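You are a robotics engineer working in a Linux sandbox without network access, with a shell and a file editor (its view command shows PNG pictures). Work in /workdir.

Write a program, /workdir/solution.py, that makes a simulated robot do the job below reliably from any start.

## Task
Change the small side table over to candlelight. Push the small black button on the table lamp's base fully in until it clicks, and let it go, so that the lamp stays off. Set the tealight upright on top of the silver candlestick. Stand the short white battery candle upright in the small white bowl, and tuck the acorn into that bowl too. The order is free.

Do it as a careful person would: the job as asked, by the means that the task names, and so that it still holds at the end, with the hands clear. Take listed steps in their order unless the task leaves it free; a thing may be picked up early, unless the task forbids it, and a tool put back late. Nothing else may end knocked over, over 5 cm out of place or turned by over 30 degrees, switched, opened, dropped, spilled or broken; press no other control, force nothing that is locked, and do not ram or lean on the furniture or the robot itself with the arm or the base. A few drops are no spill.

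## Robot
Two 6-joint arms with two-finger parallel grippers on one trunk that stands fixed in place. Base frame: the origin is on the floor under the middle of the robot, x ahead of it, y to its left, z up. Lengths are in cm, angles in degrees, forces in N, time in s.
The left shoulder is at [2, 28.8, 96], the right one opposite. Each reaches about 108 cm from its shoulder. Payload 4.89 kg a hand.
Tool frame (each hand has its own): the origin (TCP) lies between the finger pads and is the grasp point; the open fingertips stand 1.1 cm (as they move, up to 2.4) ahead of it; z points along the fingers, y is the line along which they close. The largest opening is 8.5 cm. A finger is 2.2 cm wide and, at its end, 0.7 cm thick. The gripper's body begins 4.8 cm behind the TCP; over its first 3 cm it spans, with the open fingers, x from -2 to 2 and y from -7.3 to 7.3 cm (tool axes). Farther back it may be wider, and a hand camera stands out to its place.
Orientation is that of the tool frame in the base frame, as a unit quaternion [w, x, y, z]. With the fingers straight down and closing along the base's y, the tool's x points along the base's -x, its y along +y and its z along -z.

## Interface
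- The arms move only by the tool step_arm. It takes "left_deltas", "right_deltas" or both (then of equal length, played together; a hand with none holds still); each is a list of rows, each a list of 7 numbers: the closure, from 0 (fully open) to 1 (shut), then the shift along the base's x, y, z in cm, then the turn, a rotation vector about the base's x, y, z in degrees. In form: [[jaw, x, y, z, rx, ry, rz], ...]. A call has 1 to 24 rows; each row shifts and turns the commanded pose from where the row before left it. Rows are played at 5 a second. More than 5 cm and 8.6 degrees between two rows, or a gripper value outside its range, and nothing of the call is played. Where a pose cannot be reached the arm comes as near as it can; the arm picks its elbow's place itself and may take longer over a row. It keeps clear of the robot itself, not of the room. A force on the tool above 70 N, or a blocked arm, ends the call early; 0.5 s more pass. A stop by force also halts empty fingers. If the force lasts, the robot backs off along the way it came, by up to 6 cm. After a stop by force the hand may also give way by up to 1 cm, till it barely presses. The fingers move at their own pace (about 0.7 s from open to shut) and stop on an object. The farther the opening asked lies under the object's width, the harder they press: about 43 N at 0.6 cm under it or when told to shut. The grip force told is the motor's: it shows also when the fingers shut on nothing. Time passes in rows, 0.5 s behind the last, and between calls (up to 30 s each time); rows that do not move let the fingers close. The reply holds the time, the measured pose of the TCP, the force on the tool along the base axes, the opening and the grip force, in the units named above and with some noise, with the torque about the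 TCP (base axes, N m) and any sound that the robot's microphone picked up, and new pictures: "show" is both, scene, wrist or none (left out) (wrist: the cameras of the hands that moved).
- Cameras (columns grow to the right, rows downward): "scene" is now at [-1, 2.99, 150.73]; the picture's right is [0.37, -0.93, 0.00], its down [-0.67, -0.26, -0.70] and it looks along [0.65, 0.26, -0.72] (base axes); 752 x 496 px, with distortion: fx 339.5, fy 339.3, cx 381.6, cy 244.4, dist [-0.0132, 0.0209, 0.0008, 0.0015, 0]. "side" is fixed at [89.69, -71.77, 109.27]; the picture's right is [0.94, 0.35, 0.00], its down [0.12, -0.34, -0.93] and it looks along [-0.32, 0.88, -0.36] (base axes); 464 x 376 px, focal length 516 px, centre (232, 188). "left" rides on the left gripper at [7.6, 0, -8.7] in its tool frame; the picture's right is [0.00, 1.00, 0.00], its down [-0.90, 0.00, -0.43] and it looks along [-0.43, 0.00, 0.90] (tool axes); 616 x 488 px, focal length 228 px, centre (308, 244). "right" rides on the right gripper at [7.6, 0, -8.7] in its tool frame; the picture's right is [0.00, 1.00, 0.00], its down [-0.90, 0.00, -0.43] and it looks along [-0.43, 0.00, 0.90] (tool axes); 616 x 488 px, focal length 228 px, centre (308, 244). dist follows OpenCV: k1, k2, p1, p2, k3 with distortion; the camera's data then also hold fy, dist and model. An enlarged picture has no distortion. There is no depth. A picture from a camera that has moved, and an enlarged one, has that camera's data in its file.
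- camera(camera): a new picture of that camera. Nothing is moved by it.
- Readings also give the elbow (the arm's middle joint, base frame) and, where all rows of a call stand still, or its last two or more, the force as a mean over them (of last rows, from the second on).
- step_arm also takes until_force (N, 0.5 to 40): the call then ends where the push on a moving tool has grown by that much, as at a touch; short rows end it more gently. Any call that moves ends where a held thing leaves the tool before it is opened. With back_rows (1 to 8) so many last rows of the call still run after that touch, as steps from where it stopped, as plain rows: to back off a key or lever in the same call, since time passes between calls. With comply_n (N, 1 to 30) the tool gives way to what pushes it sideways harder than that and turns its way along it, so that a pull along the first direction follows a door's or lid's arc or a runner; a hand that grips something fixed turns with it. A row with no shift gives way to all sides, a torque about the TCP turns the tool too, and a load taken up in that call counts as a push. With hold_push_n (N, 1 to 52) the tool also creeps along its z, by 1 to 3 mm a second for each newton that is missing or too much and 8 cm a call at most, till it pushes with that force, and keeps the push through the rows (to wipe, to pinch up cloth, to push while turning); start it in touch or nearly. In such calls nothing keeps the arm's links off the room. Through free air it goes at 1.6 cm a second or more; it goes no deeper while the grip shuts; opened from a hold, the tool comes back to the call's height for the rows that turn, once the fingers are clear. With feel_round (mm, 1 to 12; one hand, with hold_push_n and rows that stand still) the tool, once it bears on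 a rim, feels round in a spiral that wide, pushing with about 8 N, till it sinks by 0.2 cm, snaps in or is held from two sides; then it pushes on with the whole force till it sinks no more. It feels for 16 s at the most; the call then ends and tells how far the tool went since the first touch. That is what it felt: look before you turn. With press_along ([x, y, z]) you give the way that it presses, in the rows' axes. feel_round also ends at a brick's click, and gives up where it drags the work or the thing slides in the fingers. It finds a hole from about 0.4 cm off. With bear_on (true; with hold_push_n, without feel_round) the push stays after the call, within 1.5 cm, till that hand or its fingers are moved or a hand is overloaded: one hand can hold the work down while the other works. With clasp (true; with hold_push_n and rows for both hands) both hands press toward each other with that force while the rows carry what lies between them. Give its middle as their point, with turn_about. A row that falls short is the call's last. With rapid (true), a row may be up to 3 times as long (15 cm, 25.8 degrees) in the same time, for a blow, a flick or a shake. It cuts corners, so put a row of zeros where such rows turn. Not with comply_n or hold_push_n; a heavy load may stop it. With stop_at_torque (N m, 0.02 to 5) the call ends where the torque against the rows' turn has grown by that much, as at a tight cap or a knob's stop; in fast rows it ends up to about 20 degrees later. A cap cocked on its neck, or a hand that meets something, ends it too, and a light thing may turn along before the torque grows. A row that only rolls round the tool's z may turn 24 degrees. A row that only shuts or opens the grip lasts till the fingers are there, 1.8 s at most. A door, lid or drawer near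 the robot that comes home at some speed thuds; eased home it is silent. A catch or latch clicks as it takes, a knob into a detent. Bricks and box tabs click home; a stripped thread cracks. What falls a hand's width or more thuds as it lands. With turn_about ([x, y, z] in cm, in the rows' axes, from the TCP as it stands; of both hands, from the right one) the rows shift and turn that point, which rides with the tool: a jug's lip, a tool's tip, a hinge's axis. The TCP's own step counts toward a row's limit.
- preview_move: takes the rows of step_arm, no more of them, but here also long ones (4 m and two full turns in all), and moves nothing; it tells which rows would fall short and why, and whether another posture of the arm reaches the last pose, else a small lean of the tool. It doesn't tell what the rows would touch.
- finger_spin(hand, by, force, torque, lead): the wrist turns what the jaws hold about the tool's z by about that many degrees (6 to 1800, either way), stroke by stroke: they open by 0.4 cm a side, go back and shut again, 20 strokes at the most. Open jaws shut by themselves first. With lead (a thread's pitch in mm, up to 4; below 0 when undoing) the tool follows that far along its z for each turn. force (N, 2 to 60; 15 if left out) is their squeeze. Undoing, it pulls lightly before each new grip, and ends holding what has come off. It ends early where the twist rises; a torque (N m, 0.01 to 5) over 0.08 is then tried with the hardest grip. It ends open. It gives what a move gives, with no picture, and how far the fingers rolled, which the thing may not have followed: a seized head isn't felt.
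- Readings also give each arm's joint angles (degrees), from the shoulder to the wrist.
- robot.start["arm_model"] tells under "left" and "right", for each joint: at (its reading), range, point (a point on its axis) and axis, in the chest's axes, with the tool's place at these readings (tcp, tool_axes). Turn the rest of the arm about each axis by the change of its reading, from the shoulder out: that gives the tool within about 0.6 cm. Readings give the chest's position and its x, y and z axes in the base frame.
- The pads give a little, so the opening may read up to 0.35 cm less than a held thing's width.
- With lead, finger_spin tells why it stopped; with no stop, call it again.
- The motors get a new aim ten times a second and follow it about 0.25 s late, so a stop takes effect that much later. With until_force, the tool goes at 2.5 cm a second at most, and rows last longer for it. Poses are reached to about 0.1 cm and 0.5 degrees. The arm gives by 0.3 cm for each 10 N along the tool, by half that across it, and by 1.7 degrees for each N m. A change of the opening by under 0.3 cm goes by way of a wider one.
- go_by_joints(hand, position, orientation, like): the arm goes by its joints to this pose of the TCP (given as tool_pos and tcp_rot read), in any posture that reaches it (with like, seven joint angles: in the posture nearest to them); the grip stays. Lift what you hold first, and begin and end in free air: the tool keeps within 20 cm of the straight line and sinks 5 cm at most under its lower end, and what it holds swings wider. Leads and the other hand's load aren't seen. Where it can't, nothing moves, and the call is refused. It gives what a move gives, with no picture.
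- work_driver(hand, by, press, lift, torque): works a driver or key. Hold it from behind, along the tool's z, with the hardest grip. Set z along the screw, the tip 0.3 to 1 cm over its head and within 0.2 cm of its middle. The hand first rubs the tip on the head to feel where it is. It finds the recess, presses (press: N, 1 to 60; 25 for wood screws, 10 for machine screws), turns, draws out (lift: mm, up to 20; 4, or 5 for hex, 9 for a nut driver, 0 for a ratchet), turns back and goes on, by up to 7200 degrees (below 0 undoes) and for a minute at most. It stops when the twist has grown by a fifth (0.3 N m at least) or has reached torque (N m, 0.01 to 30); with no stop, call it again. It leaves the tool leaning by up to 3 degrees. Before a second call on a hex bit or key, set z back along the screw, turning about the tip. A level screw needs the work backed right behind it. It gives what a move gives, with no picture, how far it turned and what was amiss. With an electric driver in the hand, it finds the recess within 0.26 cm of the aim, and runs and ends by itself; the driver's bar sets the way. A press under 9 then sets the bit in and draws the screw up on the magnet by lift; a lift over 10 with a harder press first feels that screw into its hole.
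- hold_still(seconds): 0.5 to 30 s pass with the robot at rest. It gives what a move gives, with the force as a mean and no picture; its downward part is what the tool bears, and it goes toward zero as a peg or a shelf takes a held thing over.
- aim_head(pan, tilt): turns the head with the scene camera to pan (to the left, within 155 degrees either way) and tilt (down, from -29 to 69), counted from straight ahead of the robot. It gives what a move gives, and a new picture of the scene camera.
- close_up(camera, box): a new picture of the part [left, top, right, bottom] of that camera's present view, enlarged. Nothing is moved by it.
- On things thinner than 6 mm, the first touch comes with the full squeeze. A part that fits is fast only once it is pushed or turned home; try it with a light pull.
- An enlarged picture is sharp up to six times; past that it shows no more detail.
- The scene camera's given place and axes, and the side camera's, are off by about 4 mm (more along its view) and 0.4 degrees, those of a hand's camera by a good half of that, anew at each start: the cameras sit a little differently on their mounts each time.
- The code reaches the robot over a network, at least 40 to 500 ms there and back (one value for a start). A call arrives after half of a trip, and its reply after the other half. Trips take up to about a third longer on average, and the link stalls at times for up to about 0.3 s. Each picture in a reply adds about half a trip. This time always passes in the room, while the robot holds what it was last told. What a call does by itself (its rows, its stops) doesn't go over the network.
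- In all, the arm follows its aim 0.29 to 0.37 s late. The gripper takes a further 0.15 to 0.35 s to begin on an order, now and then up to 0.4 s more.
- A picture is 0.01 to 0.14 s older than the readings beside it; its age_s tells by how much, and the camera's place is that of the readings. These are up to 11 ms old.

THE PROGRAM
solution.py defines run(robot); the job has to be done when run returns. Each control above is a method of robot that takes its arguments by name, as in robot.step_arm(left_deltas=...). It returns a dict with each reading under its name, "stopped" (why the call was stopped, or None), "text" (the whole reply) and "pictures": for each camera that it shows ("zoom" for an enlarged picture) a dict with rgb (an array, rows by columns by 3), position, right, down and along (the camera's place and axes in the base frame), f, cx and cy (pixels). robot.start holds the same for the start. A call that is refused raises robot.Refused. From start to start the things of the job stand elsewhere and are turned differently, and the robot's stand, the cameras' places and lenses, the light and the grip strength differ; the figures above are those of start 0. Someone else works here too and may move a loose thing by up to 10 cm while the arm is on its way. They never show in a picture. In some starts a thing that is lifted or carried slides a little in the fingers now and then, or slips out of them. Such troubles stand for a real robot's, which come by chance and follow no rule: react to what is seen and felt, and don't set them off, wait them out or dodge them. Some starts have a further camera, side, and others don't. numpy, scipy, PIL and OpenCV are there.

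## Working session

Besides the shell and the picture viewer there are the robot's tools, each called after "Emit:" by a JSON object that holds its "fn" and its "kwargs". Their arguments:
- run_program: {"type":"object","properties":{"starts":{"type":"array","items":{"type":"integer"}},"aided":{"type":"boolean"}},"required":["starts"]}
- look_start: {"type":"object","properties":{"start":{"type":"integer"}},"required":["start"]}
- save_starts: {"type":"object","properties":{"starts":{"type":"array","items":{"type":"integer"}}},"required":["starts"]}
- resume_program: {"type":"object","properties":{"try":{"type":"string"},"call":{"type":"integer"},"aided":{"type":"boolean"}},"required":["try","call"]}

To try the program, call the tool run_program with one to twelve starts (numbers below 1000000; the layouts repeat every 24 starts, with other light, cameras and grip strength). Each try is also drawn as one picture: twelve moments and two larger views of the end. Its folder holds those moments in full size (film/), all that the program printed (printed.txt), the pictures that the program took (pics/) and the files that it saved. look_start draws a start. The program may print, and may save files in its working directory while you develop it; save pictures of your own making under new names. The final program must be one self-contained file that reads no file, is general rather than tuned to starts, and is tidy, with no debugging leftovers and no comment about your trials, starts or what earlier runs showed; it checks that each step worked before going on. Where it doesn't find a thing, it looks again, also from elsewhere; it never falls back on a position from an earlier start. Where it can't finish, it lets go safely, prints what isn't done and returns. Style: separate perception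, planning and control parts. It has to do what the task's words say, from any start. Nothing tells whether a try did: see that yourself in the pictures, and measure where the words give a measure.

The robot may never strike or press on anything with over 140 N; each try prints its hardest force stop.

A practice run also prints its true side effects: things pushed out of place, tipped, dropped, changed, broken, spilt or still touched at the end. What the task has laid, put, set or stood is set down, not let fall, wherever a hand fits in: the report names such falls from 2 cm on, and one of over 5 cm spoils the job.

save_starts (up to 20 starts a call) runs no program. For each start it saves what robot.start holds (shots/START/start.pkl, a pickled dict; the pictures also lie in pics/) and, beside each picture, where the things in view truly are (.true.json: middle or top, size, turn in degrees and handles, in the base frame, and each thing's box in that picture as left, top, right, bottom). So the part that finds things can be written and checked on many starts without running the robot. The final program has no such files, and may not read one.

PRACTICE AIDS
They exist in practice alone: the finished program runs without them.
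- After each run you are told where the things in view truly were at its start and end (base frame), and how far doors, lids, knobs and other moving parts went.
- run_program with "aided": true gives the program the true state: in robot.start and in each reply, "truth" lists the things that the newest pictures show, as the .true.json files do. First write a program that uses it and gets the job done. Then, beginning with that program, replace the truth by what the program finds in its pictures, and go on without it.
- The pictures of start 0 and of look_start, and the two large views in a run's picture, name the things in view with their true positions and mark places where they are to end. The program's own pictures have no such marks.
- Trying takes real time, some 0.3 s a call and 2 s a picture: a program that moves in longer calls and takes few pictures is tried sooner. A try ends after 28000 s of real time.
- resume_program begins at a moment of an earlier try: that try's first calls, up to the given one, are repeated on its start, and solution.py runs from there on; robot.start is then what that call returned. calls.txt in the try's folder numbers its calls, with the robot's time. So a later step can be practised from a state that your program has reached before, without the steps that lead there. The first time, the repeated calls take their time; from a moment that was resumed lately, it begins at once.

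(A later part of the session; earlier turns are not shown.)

View /workdir/pics/a.png

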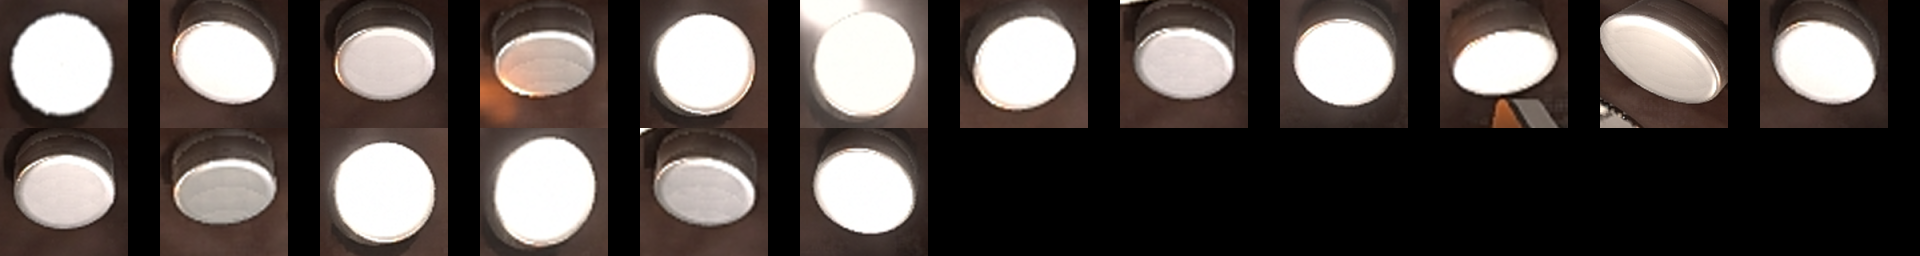

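```bash
cd /workdir; ls; ls dev; wc -l dev/p*.py; cat dev/build.sh; cat dev/ed.py
```

```text
__pycache__
dev
dump.py
pics
runs
shots
solution.py
start0
aided_solution.py
base.py
build.sh
cal.py
ed.py
exp1.py
exp1_full.py
io_.py
lib.py
logm.py
m.py
mont.py
mounts.pkl
off.py
off2.py
ov.py
p0_head.py
p1_see.py
p2_plan.py
p3_ctrl.py
p4_task.py
prof.py
rec.py
rp.py
t1.py
t10.py
t11.py
t2.py
t3.py
t4.py
t5.py
t6.py
t7.py
t8.py
t9.py
tail_dev.py
tail_drop.py
tail_lay.py
w40.pkl
w_013_start41.pkl
w_013_start42.pkl
w_013_start43.pkl
  252 dev/p0_head.py
  499 dev/p1_see.py
  392 dev/p2_plan.py
   81 dev/p3_ctrl.py
  268 dev/p4_task.py
   23 dev/prof.py
 1515 total
#!/bin/bash
cd /workdir/dev; cat p0_head.py p1_see.py p2_plan.py p3_ctrl.py p4_task.py "$@" > ../solution.py; python3 -m py_compile ../solution.py && wc -l ../solution.py
def sub(f,a,b):
    f='/workdir/dev/'+f; s=open(f).read(); assert s.count(a)==1,(f,a,s.count(a)); open(f,'w').write(s.replace(a,b))
def between(f,a,b,new):
    f='/workdir/dev/'+f; s=open(f).read(); i=s.index(a); j=s.index(b,i) if b else len(s); open(f,'w').write(s[:i]+new+s[j:])
```

```bash
cd /workdir/dev; cat p0_head.py p1_see.py
```

```text
"""Change the side table over to candlelight.

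Lengths are in cm, angles in degrees and forces in N, all in the base frame.
A hand pose is (x, y, z, yaw, lean): the fingers point down, are turned by yaw
about the vertical and lean about the line along which they close; a positive
lean tips the wrist toward the side that carries the camera.
"""
from contextlib import suppress
from dataclasses import dataclass, field
from functools import lru_cache
from itertools import product

import cv2
import numpy as np
from scipy import ndimage, sparse
from scipy.optimize import least_squares
from scipy.sparse.csgraph import dijkstra
from scipy.spatial import ConvexHull
from scipy.spatial.transform import Rotation

UP = np.array([0.0, 0.0, 1.0])

# Outlines of the things: radius and height above the foot.
OUTLINES = {
    "bowl": [(0, 0), (3.0, 0), (5.0, 1.5), (5.8, 2.7), (6.2, 5.1), (5.8, 5.1),
             (5.4, 2.8), (4.6, 1.7), (2.9, 0.5), (0, 0.4)],
    "candle": [(0, 0), (3.0, 0), (3.0, 7.4), (0.5, 7.4), (0.5, 8.6), (0, 9.9)],
    "tealight": [(0, 0), (1.9, 0), (1.9, 1.7), (0, 1.7)],
    "acorn": [(0, 0), (0.8, 0), (1.2, 0.9), (1.05, 1.8), (0.7, 2.6), (0, 3.1)],
    "candlestick": [(0, 0), (4.5, 0), (4.5, 0.5), (1.3, 1.7), (1.4, 5.3), (0.8, 8.0),
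                    (1.6, 11.2), (1.6, 13.5), (2.1, 13.7), (2.1, 14.0), (0, 14.0)],
    "lamp": [(0, 0), (8.0, 0), (8.0, 1.0), (5.4, 2.9), (2.4, 5.3), (2.4, 12.5), (7.0, 19.5),
             (8.3, 23.0), (7.0, 27.5), (5.2, 31.0), (5.2, 38.0), (20.9, 38.0), (20.9, 62.0),
             (0, 67.0)],
    "button": [(0, 0), (0.8, 0), (0.8, 0.95), (0.62, 1.2), (0, 1.2)],
}

# How the loose things can rest on a level surface: their tilt and the height of their middle.
RESTS = {
    "candle": ((0, 4.95), (90, 3.0)),
    "acorn": ((0, 1.55), (101, 1.05)),
    "tealight": ((0, 0.85), (90, 1.9)),
}

# What goes where, in the order of the work.
SUPPORTS = {"candle": "bowl", "acorn": "bowl", "tealight": "candlestick"}
BOWL_FLOOR = 0.4


class Trouble(Exception):
    """A step did not go as planned."""


class OutOfReach(Trouble):
    """A thing lies where the hand cannot grip it."""


# ---------------------------------------------------------------------------
# Geometry
# ---------------------------------------------------------------------------

def unit(v):
    v = np.asarray(v, float)
    return v / np.maximum(np.linalg.norm(v, axis=-1, keepdims=True), 1e-9)


def heading(degrees):
    a = np.radians(degrees)
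    return np.stack([np.cos(a), np.sin(a), np.zeros_like(a)], -1)


def azimuth(v):
    return float(np.degrees(np.arctan2(v[1], v[0])))


def tool_axes(pose):
    """Rotation matrix (or matrices) of the tool at hand pose(s)."""
    pose = np.asarray(pose, float)
    angles = np.stack([pose[..., 3], 180.0 - pose[..., 4]], -1)
    return Rotation.from_euler("ZY", angles, degrees=True).as_matrix()


def shifted(pose, shift):
    return np.asarray(pose, float) + np.r_[shift, 0.0, 0.0]


def turn_between(a, b):
    return abs((a - b + 180) % 360 - 180)


def poses_with(point, places, turns):
    """Hand poses that bring a point of the tool frame to each place, at each yaw and lean."""
    poses = np.array([[*place, *turn] for place, turn in product(places, turns)], float)
    poses[:, :3] -= tool_axes(poses) @ point
    return poses


def subdivide(way, cm, degrees):
    """Poses along the waypoints, at most so far apart, the first one included."""
    poses = [np.asarray(way[0], float)]
    for goal in way[1:]:
        start = poses[-1]
        step = goal - start
        n = int(np.ceil(max(np.linalg.norm(step[:3]) / cm, np.linalg.norm(step[3:]) / degrees)))
        poses.extend(start + step * (i + 1) / n for i in range(n))
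    return np.array(poses)


def table_grid(centre, radius, step):
    """Points at the centre's height that lie within radius of it."""
    line = np.arange(-radius, radius + step, step)
    x, y = np.meshgrid(line, line)
    near = np.hypot(x, y) <= radius
    return centre + np.column_stack([x[near], y[near], np.zeros(near.sum())])


def tip_ahead(opening):
    """How far the fingertips stand ahead of the TCP."""
    return np.sqrt(5.75 ** 2 - (opening / 2 - 0.57) ** 2) - 3.32


@lru_cache(maxsize=None)
def hand_spheres(opening):
    """Spheres (x, y, z, radius) in the tool frame that cover the hand; the pads come first."""
    tip, face = tip_ahead(opening), opening / 2
    inner = np.array([face + 0.75, tip - 4.45])
    outer = inner + [1.8, -0.65]
    crank = np.array([6.2, -8.7]) + (1 - opening / 8.5) * np.array([-0.7, 2.35])

    def bar(a, b, count, xs, radius):
        return [(x, side * y, z, radius) for y, z in np.linspace(a, b, count)
                for x in xs for side in (-1, 1)]

    pads = bar((face + 0.37, tip - 0.3), (face + 0.37, tip - 3.4), 6, (-0.8, 0, 0.8), 0.4)
    links = (bar((face + 0.9, tip - 3.4), outer, 4, (-0.7, 0.7), 0.75)
             + bar(inner, (1.3, -7.7), 5, (-1.35, 0, 1.35), 0.65)
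             + bar(outer, crank, 4, (-0.6, 0.6), 0.75))
    body = [(0, -2, -8.4, 2.3), (0, 2, -8.4, 2.3), (0, 0, -10.5, 4.0), (0, 0, -13.5, 4.2),
            (5.8, 0, -11.2, 1.2), (8.1, 0, -9.8, 2.2)]
    return np.array(pads + links + body), len(pads)


@lru_cache(maxsize=None)
def distance_table(name, cell=0.05, border=8.0):
    """Signed distance to a thing's outline over (height, radius)."""
    outline = np.array(OUTLINES[name], float)
    width, height = np.ceil((outline.max(0) + [border, 2 * border]) / cell).astype(int)
    solid = np.zeros((height, width), np.uint8)
    cv2.fillPoly(solid, [np.round((outline + [0, border]) / cell).astype(np.int32)], 1)
    outside = cv2.distanceTransform(1 - solid, cv2.DIST_L2, 5)
    inside = cv2.distanceTransform(solid, cv2.DIST_L2, 5)
    return (outside - inside) * cell, cell, border


@dataclass
class Thing:
    """A round thing: the middle of its foot and the direction of its axis."""
    name: str
    foot: np.ndarray
    axis: np.ndarray = field(default_factory=UP.copy)

    @property
    def height(self):
        return max(z for _, z in OUTLINES[self.name])

    @property
    def radius(self):
        return max(r for r, _ in OUTLINES[self.name])

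    @property
    def middle(self):
        return self.at(self.height / 2)

    @property
    def tilt(self):
        return float(np.degrees(np.arccos(np.clip(self.axis[2], -1, 1))))

    def at(self, height):
        return self.foot + height * self.axis

    def seen_from(self, position, axes):
        """The thing in the frame of a tool at this position, with these axes."""
        return Thing(self.name, (self.foot - position) @ axes, self.axis @ axes)

    def carried_to(self, position, axes):
        """A thing given in the tool frame, when the tool is there."""
        return Thing(self.name, position + axes @ self.foot, axes @ self.axis)

    def distance(self, points):
        table, cell, border = distance_table(self.name)
        offset = points - self.foot
        along = offset @ self.axis
        out = np.sqrt(np.maximum((offset ** 2).sum(-1) - along ** 2, 0))
        row, column = (along + border) / cell, out / cell
        i = np.clip(row, 0, table.shape[0] - 1).astype(int)
        j = np.clip(column, 0, table.shape[1] - 1).astype(int)
        return table[i, j] + np.maximum(np.hypot(row - i, column - j) - 1.5, 0) * cell

    def shell(self):
        """Points on the thing's surface."""
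        across = unit(np.cross(self.axis, [1, 0, 0] if abs(self.axis[0]) < 0.9 else [0, 1, 0]))
        turn = np.radians(np.arange(0, 360, 30))[:, None]
        ring = np.cos(turn) * across + np.sin(turn) * np.cross(self.axis, across)
        return np.vstack([self.at(z) + r * ring for r, z in OUTLINES[self.name]])


@dataclass
class World:
    """What is known of the table: its height and the things on it."""
    level: float = None
    things: dict = field(default_factory=dict)
    button: Thing = None
    borders: np.ndarray = None

    @property
    def centre(self):
        return np.r_[np.mean([thing.foot[:2] for thing in self.things.values()], 0), self.level]

    def others(self, *names):
        return [thing for name, thing in self.things.items() if name not in names]

    def toward_lamp(self, point):
        return azimuth(self.things["lamp"].foot - point)

    def mark_table(self):
        """Takes the ground between the things' feet as the part known to be table."""
        ring = heading(np.arange(0.0, 360.0, 30.0))
        feet = [thing.foot + OUTLINES[name][1][0] * ring for name, thing in self.things.items()]
        self.borders = ConvexHull(np.vstack(feet)[:, :2]).equations

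    def inland(self, points):
        """How far points lie inside the known table."""
        return -(points[..., :2] @ self.borders[:, :2].T + self.borders[:, 2]).max(-1)

    def in_bowl(self, name):
        """Whether a loose thing is in the bowl, in whatever way."""
        if name not in SUPPORTS or name not in self.things:
            return False
        return np.linalg.norm((self.things[name].middle - self.things["bowl"].foot)[:2]) < 5.0

    def in_place(self, name):
        """Whether a thing is where the job wants it."""
        thing, support = self.things.get(name), self.things.get(SUPPORTS[name])
        if thing is None or support is None:
            return False
        offset = thing.middle - support.foot
        out, up = np.linalg.norm(offset[:2]), offset[2]
        if name == "acorn":
            return out < 5.0 and up < 4.6
        if name == "candle":
            return out < 1.2 and up < 6.0 and thing.tilt < 6
        return out < 0.6 and up > support.height and thing.tilt < 6

# ---------------------------------------------------------------------------
# Perception
# ---------------------------------------------------------------------------

@dataclass(frozen=True)
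class Look:
    """How a thing shows in pictures.

    rims: (radius, height, faces up, contrast, samples) of its circular edges.
    flanks: (radius, height, radius, height, contrast, samples) of its sides.
    A contrast of 1 is brighter inside than outside; 0 may be either.
    step: the spacing of a search. sure: the quality from which a find is believed.
    contour: (radius, height) along a rounded part that is brighter than all around it.
    """
    channel: str
    rims: tuple
    flanks: tuple
    step: float
    sure: float
    contour: tuple = ()


LOOKS = {
    "bowl": Look("light", ((6.2, 5.05, True, 1, 64),), (), 0.7, 0.75),
    "candle": Look("light", ((3.0, 7.4, True, 1, 40), (2.99, 0.55, False, 0, 24)),
                   ((3.02, 1.0, 3.02, 7.0, 0, 8),), 0.5, 0.65),
    "tealight": Look("light", ((1.9, 1.7, True, 1, 40),), (), 0.35, 0.8),
    "acorn": Look("amber", (), (), 0.35, 0.68,
                  ((1.0, 0.95), (1.12, 1.6), (0.97, 2.25), (0.87, 2.47), (0.59, 2.83), (0, 3.15))),
    "candlestick": Look("light", ((2.12, 14.02, True, 0, 32), (1.15, 14.02, True, 0, 16),
                                  (4.45, 0.32, True, 0, 40)),
                        ((1.56, 11.3, 1.56, 13.0, 0, 2), (0.65, 8.3, 1.4, 11.1, 0, 4)), 0.45, 0.55),
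    "lamp": Look("red", ((8.0, 0.0, False, 0, 48), (8.0, 1.0, True, 0, 48)),
                 ((1.8, 10.0, 2.1, 13.0, 0, 4), (2.3, 5.3, 1.7, 7.3, 0, 3)), 0.7, 0.6),
    "button": Look("light", ((0.67, 1.2, True, 1, 16),), ((0.8, 0.1, 0.8, 0.9, 1, 4),), 0.2, 0.55),
}


def light_of(rgb, channel):
    """A picture's brightness, redness or amber tint on a logarithmic scale."""
    red, green, blue = np.moveaxis(np.asarray(rgb, np.float32), -1, 0)
    if channel == "amber":
        red, green, blue = np.log(red + 15), np.log(green + 15), np.log(blue + 15)
        return 2.0 * (green - blue) + 0.5 * (red - green)
    return np.log((red if channel == "red" else (red + green + blue) / 3) + 15)


class View:
    """A picture with its camera, and the spheres of the hand that hide part of it."""

    def __init__(self, picture, hand=None):
        self.rgb = np.asarray(picture["rgb"])
        self.given_position = np.array(picture["position"], float)
        self.given_axes = np.array([picture[k] for k in ("right", "down", "along")], float)
        self.position, self.axes = self.given_position, self.given_axes
        self.focal = np.array([picture["f"], picture.get("fy", picture["f"])], float)
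        self.centre = np.array([picture["cx"], picture["cy"]], float) - 0.5
        self.dist = picture.get("dist")
        self.size = np.array(self.rgb.shape[1::-1])
        self.cache = {}
        self.reach = None if hand is None else self.hand_depths(hand)

    def corrected(self, mount):
        """Allows for a camera that sits off its given place (shift and turn in its own axes)."""
        self.position = self.given_position + mount[:3] @ self.given_axes
        self.axes = Rotation.from_rotvec(mount[3:], degrees=True).as_matrix().T @ self.given_axes
        return self

    def hand_depths(self, spheres):
        """For every fourth pixel, how far the view reaches before it meets the hand."""
        pixels = np.stack(np.meshgrid(*(np.arange(1.5, n + 2, 4) for n in self.size)), -1)
        flat = (pixels - self.centre) / self.focal
        rays = unit(np.dstack([flat, np.ones(flat.shape[:2])]) @ self.axes)
        offsets = spheres[:, :3] - self.position
        along = rays @ offsets.T
        miss = (offsets ** 2).sum(1) - along ** 2
        return np.where((miss < (spheres[:, 3] + 0.2) ** 2) & (along > 0), along, np.inf).min(2)

    def project(self, points):
        """Pixels of points, and how many pixels a centimetre spans there."""
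        local = (points - self.position) @ self.axes.T
        depth = np.maximum(local[..., 2], 0.5)
        flat = local[..., :2] / depth[..., None]
        if self.dist is not None:
            k1, k2, p1, p2, k3 = self.dist
            x, y, r = flat[..., 0], flat[..., 1], (flat ** 2).sum(-1)
            gain = 1 + r * (k1 + r * (k2 + r * k3))
            flat = np.stack([x * gain + 2 * p1 * x * y + p2 * (r + 2 * x * x),
                             y * gain + p1 * (r + 2 * y * y) + 2 * p2 * x * y], -1)
        return flat * self.focal + self.centre, self.focal[0] / depth

    def shows(self, points):
        """Which points lie in the picture and are not behind the hand."""
        pixels, _ = self.project(points)
        shown = ((pixels > 2) & (pixels < self.size - 3)).all(-1)
        if self.reach is not None:
            cell = (np.clip(pixels, 0, self.size - 1) / 4).astype(int)
            distance = np.linalg.norm(points - self.position, axis=-1)
            shown &= distance < self.reach[cell[..., 1], cell[..., 0]]
        return shown

    def layer(self, channel, blur):
        """The blurred channel and its slopes, in steps of one blur width."""
        blur = 2 ** (np.round(2 * np.log2(max(blur, 1.0))) / 2)
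        if (channel, blur) not in self.cache:
            image = cv2.GaussianBlur(light_of(self.rgb, channel), (0, 0), blur)
            down, right = np.gradient(image * np.float32(blur))
< truncated lines 361-452 >
...  fit = agreement(name, view, points, normals, contrast, 0.5 * LOOKS[name].step)
        scores[part] = (fit * (facing & view.shows(points))).sum(1) / (facing.sum(1) + 1)
    return scores


def visible_edges(thing, view, others):
    """The thing's edge points that nothing hides, and their share of all that face the camera."""
    points, normals, facing, contrast = (
        column[0] for column in edges_of(thing.name, thing.foot[None], thing.axis, view))
    keep = facing & view.shows(points)
    keep[keep] = ~hidden(points[keep], view.position, [thing, *others])
    return points[keep], normals[keep], contrast[keep], keep.sum() / max(facing.sum(), 1)


def match_edges(thing, view, others, span):
    """Finds the picture's edge within span of each edge point.

    Gives the points, the normals of the planes in which the edges were seen, and weights.
    """
    points, normals, contrast, _ = visible_edges(thing, view, others)
    if len(points) < 4:
        return np.zeros((0, 3)), np.zeros((0, 3)), np.zeros(0)
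    offsets = np.linspace(-span, span, 25)
    pixels, scale = view.project(points[:, None] + offsets[:, None] * normals[:, None])
    slope = view.sample(LOOKS[thing.name].channel, 0.2 * span * np.median(scale), pixels)[..., :2]
    falling = -(slope * unit(normals @ view.axes[:2].T)[:, None]).sum(-1)
    falling = np.where(contrast[:, None] == 0, abs(falling), np.maximum(falling, 0))
    strength = falling ** 3 / ((slope ** 2).sum(-1) + 1e-6)
    peak = (strength[:, 1:-1] >= strength[:, :-2]) & (strength[:, 1:-1] >= strength[:, 2:])
    merit = peak * strength[:, 1:-1] * (1 - 0.6 * (offsets[1:-1] / span) ** 2)
    best = merit.argmax(1) + 1
    low, top, high = (strength[np.arange(len(points)), best + k] for k in (-1, 0, 1))
    between = np.clip(0.5 * (high - low) / np.maximum(2 * top - low - high, 1e-9), -0.5, 0.5)
    found = points + (offsets[best] + between * span / 12)[:, None] * normals
    rays = unit(found - view.position)
    planes = unit(normals - (normals * rays).sum(1, keepdims=True) * rays)
    return points, planes, peak.any(1) * top ** 2 / (top ** 2 + 0.03 ** 2)


def quality(thing, views, others=()):
    """Mean agreement of the thing's visible edges with the pictures; less if few are visible."""
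    fits, seen = [np.zeros(1)], 0.0
    for view in views:
        points, normals, contrast, share = visible_edges(thing, view, others)
        if len(points):
            width = min(0.1, 0.3 * LOOKS[thing.name].step)
            fits.append(agreement(thing.name, view, points, normals, contrast, width))
            seen += share
    return float(np.concatenate(fits).mean() * min(1.0, seen / 0.5))


ON_TABLE = np.eye(6)[[0, 1, 5]]
IN_SPACE = np.eye(6)[:3]
ANY_POSE = np.eye(6)


def refine(thing, views, others=(), freedom=ON_TABLE, span=0.6):
    """Moves a thing until its edges meet those in the pictures.

    Each row of freedom is an allowed motion: a shift and a turn about the thing's middle.
    """
    for width in span * np.array([1, 1, 0.6, 0.4, 0.3, 0.25]):
        width = max(width, 0.12)
        middle = thing.middle
        rates, errors, weights = [], [], []
        for view in views:
            points, planes, weight = match_edges(thing, view, others, width)
            rates.append(np.hstack([planes, np.cross(points - middle, planes)]) @ freedom.T)
            errors.append((planes * (view.position - points)).sum(1))
            weights.append(weight)
        rates, errors, weights = np.vstack(rates), np.hstack(errors), np.hstack(weights)
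        step = np.zeros(len(freedom))
        for _ in range(5):
            trust = weights / (1 + ((errors - rates @ step) / (0.3 * width)) ** 2)
            normal = (rates.T * trust) @ rates + 0.02 * np.eye(len(freedom))
            step = np.linalg.solve(normal, (rates.T * trust) @ errors)
        motion = step @ freedom
        axis = Rotation.from_rotvec(motion[3:]).apply(thing.axis)
        thing = Thing(thing.name, middle + motion[:3] - axis * thing.height / 2, axis)
    return thing


def search(name, views, poses, others=(), freedom=ON_TABLE, tries=4):
    """The best fit of a thing, and its quality, starting from poses: pairs of feet and an axis."""
    starts = []
    for feet, axis in poses:
        many = Thing(name, feet, axis)
        free = [other.distance(many.middle) > 0 for other in others if other.radius > many.radius]
        feet = feet[np.all(free, 0)] if free else feet
        scores = sum(rough_scores(name, feet, axis, view) for view in views)
        for _ in range(min(tries, len(feet))):
            best = np.argmax(scores)
            starts.append((scores[best], Thing(name, feet[best], axis)))
            scores[np.linalg.norm(feet - feet[best], axis=1) < 3.5 * LOOKS[name].step] = -np.inf
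    starts.sort(key=lambda start: -start[0])
    fits = [refine(thing, views, others, freedom, 1.3 * LOOKS[name].step)
            for _, thing in starts[:tries]]
    return max(((fit, quality(fit, views, others)) for fit in fits),
               key=lambda pair: pair[1], default=(None, 0.0))


def confirm(thing, views, others):
    """The thing as the views show it at about its known place, or None."""
    seen = refine(thing, views, others, ON_TABLE, 0.5)
    return seen if quality(seen, views, others) > LOOKS[thing.name].sure - 0.15 else None


def find(name, views, poses, others, freedom=ON_TABLE, tries=4):
    """The thing as the views surely show it near one of the poses, or None."""
    thing, fit = search(name, views, poses, others, freedom, tries)
    return thing if fit > LOOKS[name].sure else None


def around(thing, radius):
    """Poses of a thing that is shifted on its support by up to radius."""
    return [(table_grid(thing.foot, radius, LOOKS[thing.name].step), thing.axis)]


def tipped(name, middles, tilts):
    """Poses of a thing with its middle at any of these points, tipped so far to any side."""
    axes = [np.cos(tilt) * UP + np.sin(tilt) * heading(side) for tilt in np.radians(tilts)
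            for side in np.linspace(0, 360, 1 + int(15 * np.sin(tilt)), endpoint=False)]
    return [(middles - axis * Thing(name, middles).height / 2, axis) for axis in axes]


def calibrate(views, things):
    """How the hand camera truly sits, and the table's height, from views of upright things."""
    sightings = []
    for view, (index, thing) in product(views, enumerate(things)):
        others = [other for other in things if other is not thing]
        seen = find(thing.name, [view], around(thing, 3.0), others, tries=2)
        if seen is not None:
            points, planes, weight = match_edges(seen, view, others, 0.2)
            sightings.append((view, index, points - seen.foot, planes @ view.axes.T, weight))
    if len(sightings) < 5:
        raise Trouble("too few things seen to calibrate the hand camera")

    def errors(values):
        mount, level, places = values[:6], values[6], values[7:].reshape(-1, 2)
        parts = [mount * 0.1]
        for view, index, points, planes, weight in sightings:
            view.corrected(mount)
            points = points + np.r_[places[index], level] - view.position
            parts.append(weight * ((planes @ view.axes) * points).sum(1))
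        return np.concatenate(parts)

    first = np.r_[np.zeros(6), things[0].foot[2], np.ravel([thing.foot[:2] for thing in things])]
    values = least_squares(errors, first, loss="soft_l1", f_scale=0.1).x
    values = least_squares(errors, values, loss="cauchy", f_scale=0.05).x
    for view in views:
        view.corrected(values[:6])
    return values[:6], float(values[6])


class Eyes:
    """Takes pictures and keeps what is known of the world up to date."""

    NAMES = ("bowl", "lamp", "candlestick", "candle", "tealight", "acorn")
    BUTTON_FOOT = 2.7

    def __init__(self, robot, arm, world):
        self.robot, self.arm, self.world = robot, arm, world
        self.lens = View(robot.start["pictures"][arm.hand])
        self.offset = (self.lens.position - arm.position) @ arm.axes
        self.facing = self.lens.axes @ arm.axes
        self.mount = None

    def enlarged(self, camera, view, centre, radius):
        pixel, scale = view.project(centre)
        half = np.clip(scale * radius / view.size[1], 1 / 12, 1 / 2) * view.size
        pixel = np.clip(pixel, half, view.size - half)
        box = [int(edge) for edge in np.r_[pixel - half, pixel + half]]
        return self.robot.close_up(camera=camera, box=box)["pictures"]["zoom"]

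    def hand_view(self, centre=None, radius=None):
        """A view from the hand camera; with a centre, enlarged to so far round it."""
        arm = self.arm
        if centre is None:
            picture = self.robot.camera(camera=arm.hand)["pictures"][arm.hand]
        else:
            self.lens.position = arm.position + arm.axes @ self.offset
            self.lens.axes = self.facing @ arm.axes.T
            picture = self.enlarged(arm.hand, self.lens, centre, radius)
        spheres = hand_spheres(round(arm.opening, 1))[0][:-2].copy()
        spheres[:, :3] = arm.position + spheres[:, :3] @ arm.axes.T
        view = View(picture, spheres)
        return view if self.mount is None else view.corrected(self.mount)

    def find_table(self):
        """Finds the table and roughly what stands on it, with the head camera."""
        for pan, tilt in ((5, 50), (-10, 42), (30, 45), (-40, 45), (5, 30)):
            view = View(self.robot.aim_head(pan=pan, tilt=tilt)["pictures"]["scene"])
            along = view.axes[2]
            centres = [view.position + along * (level - view.position[2]) / along[2]
                       for level in range(42, 86, 6)]
            poses = [(table_grid(centre, 45.0, 1.0), UP) for centre in centres]
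            bowl = find("bowl", [view], poses, (), IN_SPACE, tries=8)
            if bowl is None:
                continue
            views = [View(self.enlarged("scene", view, bowl.foot, 27.0))]
            bowl = refine(bowl, views, (), IN_SPACE, 1.0)
            things = {"bowl": bowl}
            for name in self.NAMES[1:]:
                poses = [(table_grid(bowl.foot, 36.0, LOOKS[name].step), UP)]
                thing = find(name, views, poses, list(things.values()))
                if thing is not None:
                    things[name] = thing
            if "lamp" in things and len(things) > 3:
                self.world.level, self.world.things = bowl.foot[2], things
                return
        raise Trouble("the table with the lamp and the bowl was not found")

    def resting_poses(self, name):
        """The ways in which a thing may be at rest, likely ones first, with their freedoms."""
        world, step = self.world, LOOKS[name].step
        known = world.things.get(name)
        if known is not None:
            yield around(known, 2.5), ANY_POSE if world.in_bowl(name) else ON_TABLE
        table = table_grid(world.centre, 30.0, step)
        yield [(table, UP)], ON_TABLE
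        if name not in SUPPORTS:
            return
        bowl, stick = world.things["bowl"], world.things["candlestick"]
        if name == "tealight":
            yield [(table_grid(stick.at(stick.height), 1.5, step), UP)], ON_TABLE
        middles = np.vstack([table_grid(bowl.at(height), 4.5, step)
                             for height in np.arange(1.5, 6.0, 1.5 * step)])
        yield tipped(name, middles, range(0, 121, 30)), ANY_POSE
        tilt, height = RESTS[name][1]
        yield tipped(name, table + height * UP, [tilt]), ON_TABLE

    def locate(self, name, views, others):
        """The thing in the pose that suits the views best, or None."""
        best, sure = (None, LOOKS[name].sure), LOOKS[name].sure + 0.1
        for poses, freedom in self.resting_poses(name):
            best = max(best, search(name, views, poses, others, freedom), key=lambda fit: fit[1])
            if best[1] > sure:
                break
        return best[0]

    def map_table(self, views, names):
        """Locates the named things in views from several sides; gives those not seen."""
        world = self.world
        if self.mount is None:
            self.mount, world.level = calibrate(views, world.others("lamp", "acorn"))
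            for thing in world.things.values():
                thing.foot[2] = world.level
        missing = []
        for name in names:
            thing = self.locate(name, views, world.others(name, *missing))
            if thing is None:
                missing.append(name)
            else:
                world.things[name] = thing
        return missing

    def find_button(self, views):
        lamp = self.world.things["lamp"]
        feet = table_grid(lamp.at(self.BUTTON_FOOT), lamp.radius - 1.0, LOOKS["button"].step)
        feet = feet[np.linalg.norm(feet[:, :2] - lamp.foot[:2], axis=1) > 3.5]
        return find("button", views, [(feet, UP)], self.world.others("lamp"))

    def check(self, view, focus, held=None):
        """Compares the known things with a view; tells whether one has moved.

        Those in focus have to be seen unless they are hidden, and are measured anew.
        """
        moved = False
        for name, thing in list(self.world.things.items()):
            others = self.world.others(name) + ([held] if held else [])
            if visible_edges(thing, view, others)[3] < (0.3 if name in focus else 0.7):
                continue
            seen = confirm(thing, [view], others) or find(name, [view], around(thing, 13.0), others)
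            if seen is None and name in focus:
                raise Trouble(f"the {name} is not to be seen where it was")
            shift = 0.0 if seen is None else np.linalg.norm(seen.shell() - thing.shell(), axis=1).max()
            if shift > (0.25 if name in focus else 1.0):
                self.world.things[name] = seen
                moved |= shift > 0.7
        return moved

    def measure_load(self, view, load):
        """How a held thing has slid and tipped between the pads, if the view shows it."""
        position, axes = self.arm.position, self.arm.axes
        freedom = np.eye(6)[[0, 2, 4]] @ np.kron(np.eye(2), axes.T)
        seen = refine(load.carried_to(position, axes), [view], (), freedom, 1.2)
        if quality(seen, [view]) < LOOKS[load.name].sure - 0.1:
            return load
        return seen.seen_from(position, axes)

    def shade_brightness(self):
        """How bright the inside of the lamp's shade is, seen from the head."""
        view = View(self.robot.camera(camera="scene")["pictures"]["scene"])
        lamp = self.world.things["lamp"]
        far_side = heading(azimuth(lamp.foot - view.position) + np.arange(-40.0, 41.0, 5.0))
        points = np.vstack([lamp.at(height) + 19.0 * far_side for height in (50, 53, 56)])
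        pixels = view.project(points[view.shows(points)])[0].astype(int)
        if len(pixels) == 0:
            raise Trouble("the lamp's shade is out of sight")
        return float(np.median(view.rgb[pixels[:, 1], pixels[:, 0]].mean(1)))
```

```bash
cd /workdir/dev; sed -n 105,205p p1_see.py
```

```text
        blur = 2 ** (np.round(2 * np.log2(max(blur, 1.0))) / 2)
        if (channel, blur) not in self.cache:
            image = cv2.GaussianBlur(light_of(self.rgb, channel), (0, 0), blur)
            down, right = np.gradient(image * np.float32(blur))
            self.cache[channel, blur] = np.dstack([right, down, image])
        return self.cache[channel, blur]

    def sample(self, channel, blur, pixels):
        """Slope to the right, slope downward and value at pixels."""
        places = np.clip(pixels, -9, 9999).astype(np.float32).reshape(len(pixels), -1, 2)
        values = cv2.remap(self.layer(channel, blur), places, None, cv2.INTER_LINEAR,
                           borderMode=cv2.BORDER_REPLICATE)
        return values.reshape(*pixels.shape[:-1], 3)


def edges_of(name, feet, axis, view):
    """Where a thing's edges would show, for each of several feet.

    Gives the points, the normals (pointing outward) of the planes through camera and edge,
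    which points face the camera, and the contrast expected at each.
    """
    if LOOKS[name].contour:
        return contour_of(name, feet, axis, view)
    to_eye = view.position - feet
    above = (to_eye @ axis)[:, None]
    flat = to_eye - above * axis
    away = np.maximum(np.linalg.norm(flat, axis=1, keepdims=True), 1e-3)
    front = (flat / away)[:, None]
    side = np.cross(axis, front)
    parts = []

    def add(r, z, angle, slope, facing, contrast):
        radial = np.cos(angle)[..., None] * front + np.sin(angle)[..., None] * side
        points = feet[:, None] + np.reshape(z, (-1, 1)) * axis + np.reshape(r, (-1, 1)) * radial
        along = np.cross(axis, radial) if slope is None else axis + slope * radial
        normal = unit(np.cross(points - view.position, along))
        normal *= np.sign((normal * radial).sum(-1, keepdims=True))
        parts.append((points, normal, facing, np.full(facing.shape, contrast)))

    for r, z, up, contrast, count in LOOKS[name].rims:
        angle = np.linspace(0, 2 * np.pi, count, endpoint=False)[None]
        add(r, z, angle, None, ((above > z) == up) | (away * np.cos(angle) > r), contrast)
    for r0, z0, r1, z1, contrast, count in LOOKS[name].flanks:
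        share = (np.arange(count) + 0.5) / count
        r, z, slope = r0 + share * (r1 - r0), z0 + share * (z1 - z0), (r1 - r0) / (z1 - z0)
        cosine = (r + slope * (above - z)) / away
        for sign in (-1, 1):
            add(r, z, sign * np.arccos(np.clip(cosine, -1, 1)), slope, abs(cosine) < 1, contrast)
    return [np.concatenate(column, 1) for column in zip(*parts)]


def contour_of(name, feet, axis, view):
    """As edges_of, for a rounded thing: its outermost points all round the line of sight."""
    r, z = np.array(LOOKS[name].contour).T
    sight = unit(feet + z.mean() * axis - view.position)[:, None]
    right = unit(np.cross(view.axes[1], sight))
    angle = np.linspace(0, 2 * np.pi, 28, endpoint=False)[:, None]
    normals = np.cos(angle) * right + np.sin(angle) * np.cross(sight, right)
    rise = (normals @ axis)[..., None]
    out = normals - rise * axis
    corner = np.argmax(np.linalg.norm(out, axis=-1, keepdims=True) * r + rise * z, -1)[..., None]
    points = feet[:, None] + z[corner] * axis + r[corner] * unit(out)
    return points, normals, np.ones(points.shape[:2], bool), np.ones(points.shape[:2])


def hidden(points, eye, things):
    """Which points one of the things hides from the eye."""
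    steps = np.arange(0.5, 24.0, 0.3)[:, None]
    rays = points[:, None] + steps * unit(eye - points)[:, None]
    short = steps[:, 0] < np.linalg.norm(eye - points, axis=1, keepdims=True)
    blocked = np.zeros(len(points), bool)
    for thing in things:
        blocked |= ((thing.distance(rays) < -0.12) & short).any(1)
    return blocked


def agreement(name, view, points, normals, contrast, width):
    """From -1 to 1: how well the picture shows an edge of that direction at each point."""
    pixels, scale = view.project(points)
    across = unit(normals @ view.axes[:2].T)
    slope = view.sample(LOOKS[name].channel, width * np.median(scale), pixels)[..., :2]
    square = (slope ** 2).sum(-1)
    falling = -(slope * across).sum(-1)
    soft = square + 0.025 ** 2
    return np.where(contrast == 0, (2 * falling ** 2 - square) / soft, falling * abs(falling) / soft)


def rough_scores(name, feet, axis, view):
    """How well the thing's outline suits the picture at each of many feet."""
    scores = np.zeros(len(feet))
    middle = feet + axis * max(z for _, z in OUTLINES[name][:-1]) / 2
    inside = np.flatnonzero(view.shows(feet) | view.shows(middle))
    for first in range(0, len(inside), 4000):
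        part = inside[first:first + 4000]
        points, normals, facing, contrast = edges_of(name, feet[part], axis, view)
        fit = agreement(name, view, points, normals, contrast, 0.5 * LOOKS[name].step)
        scores[part] = (fit * (facing & view.shows(points))).sum(1) / (facing.sum(1) + 1)
    return scores


def visible_edges(thing, view, others):
```

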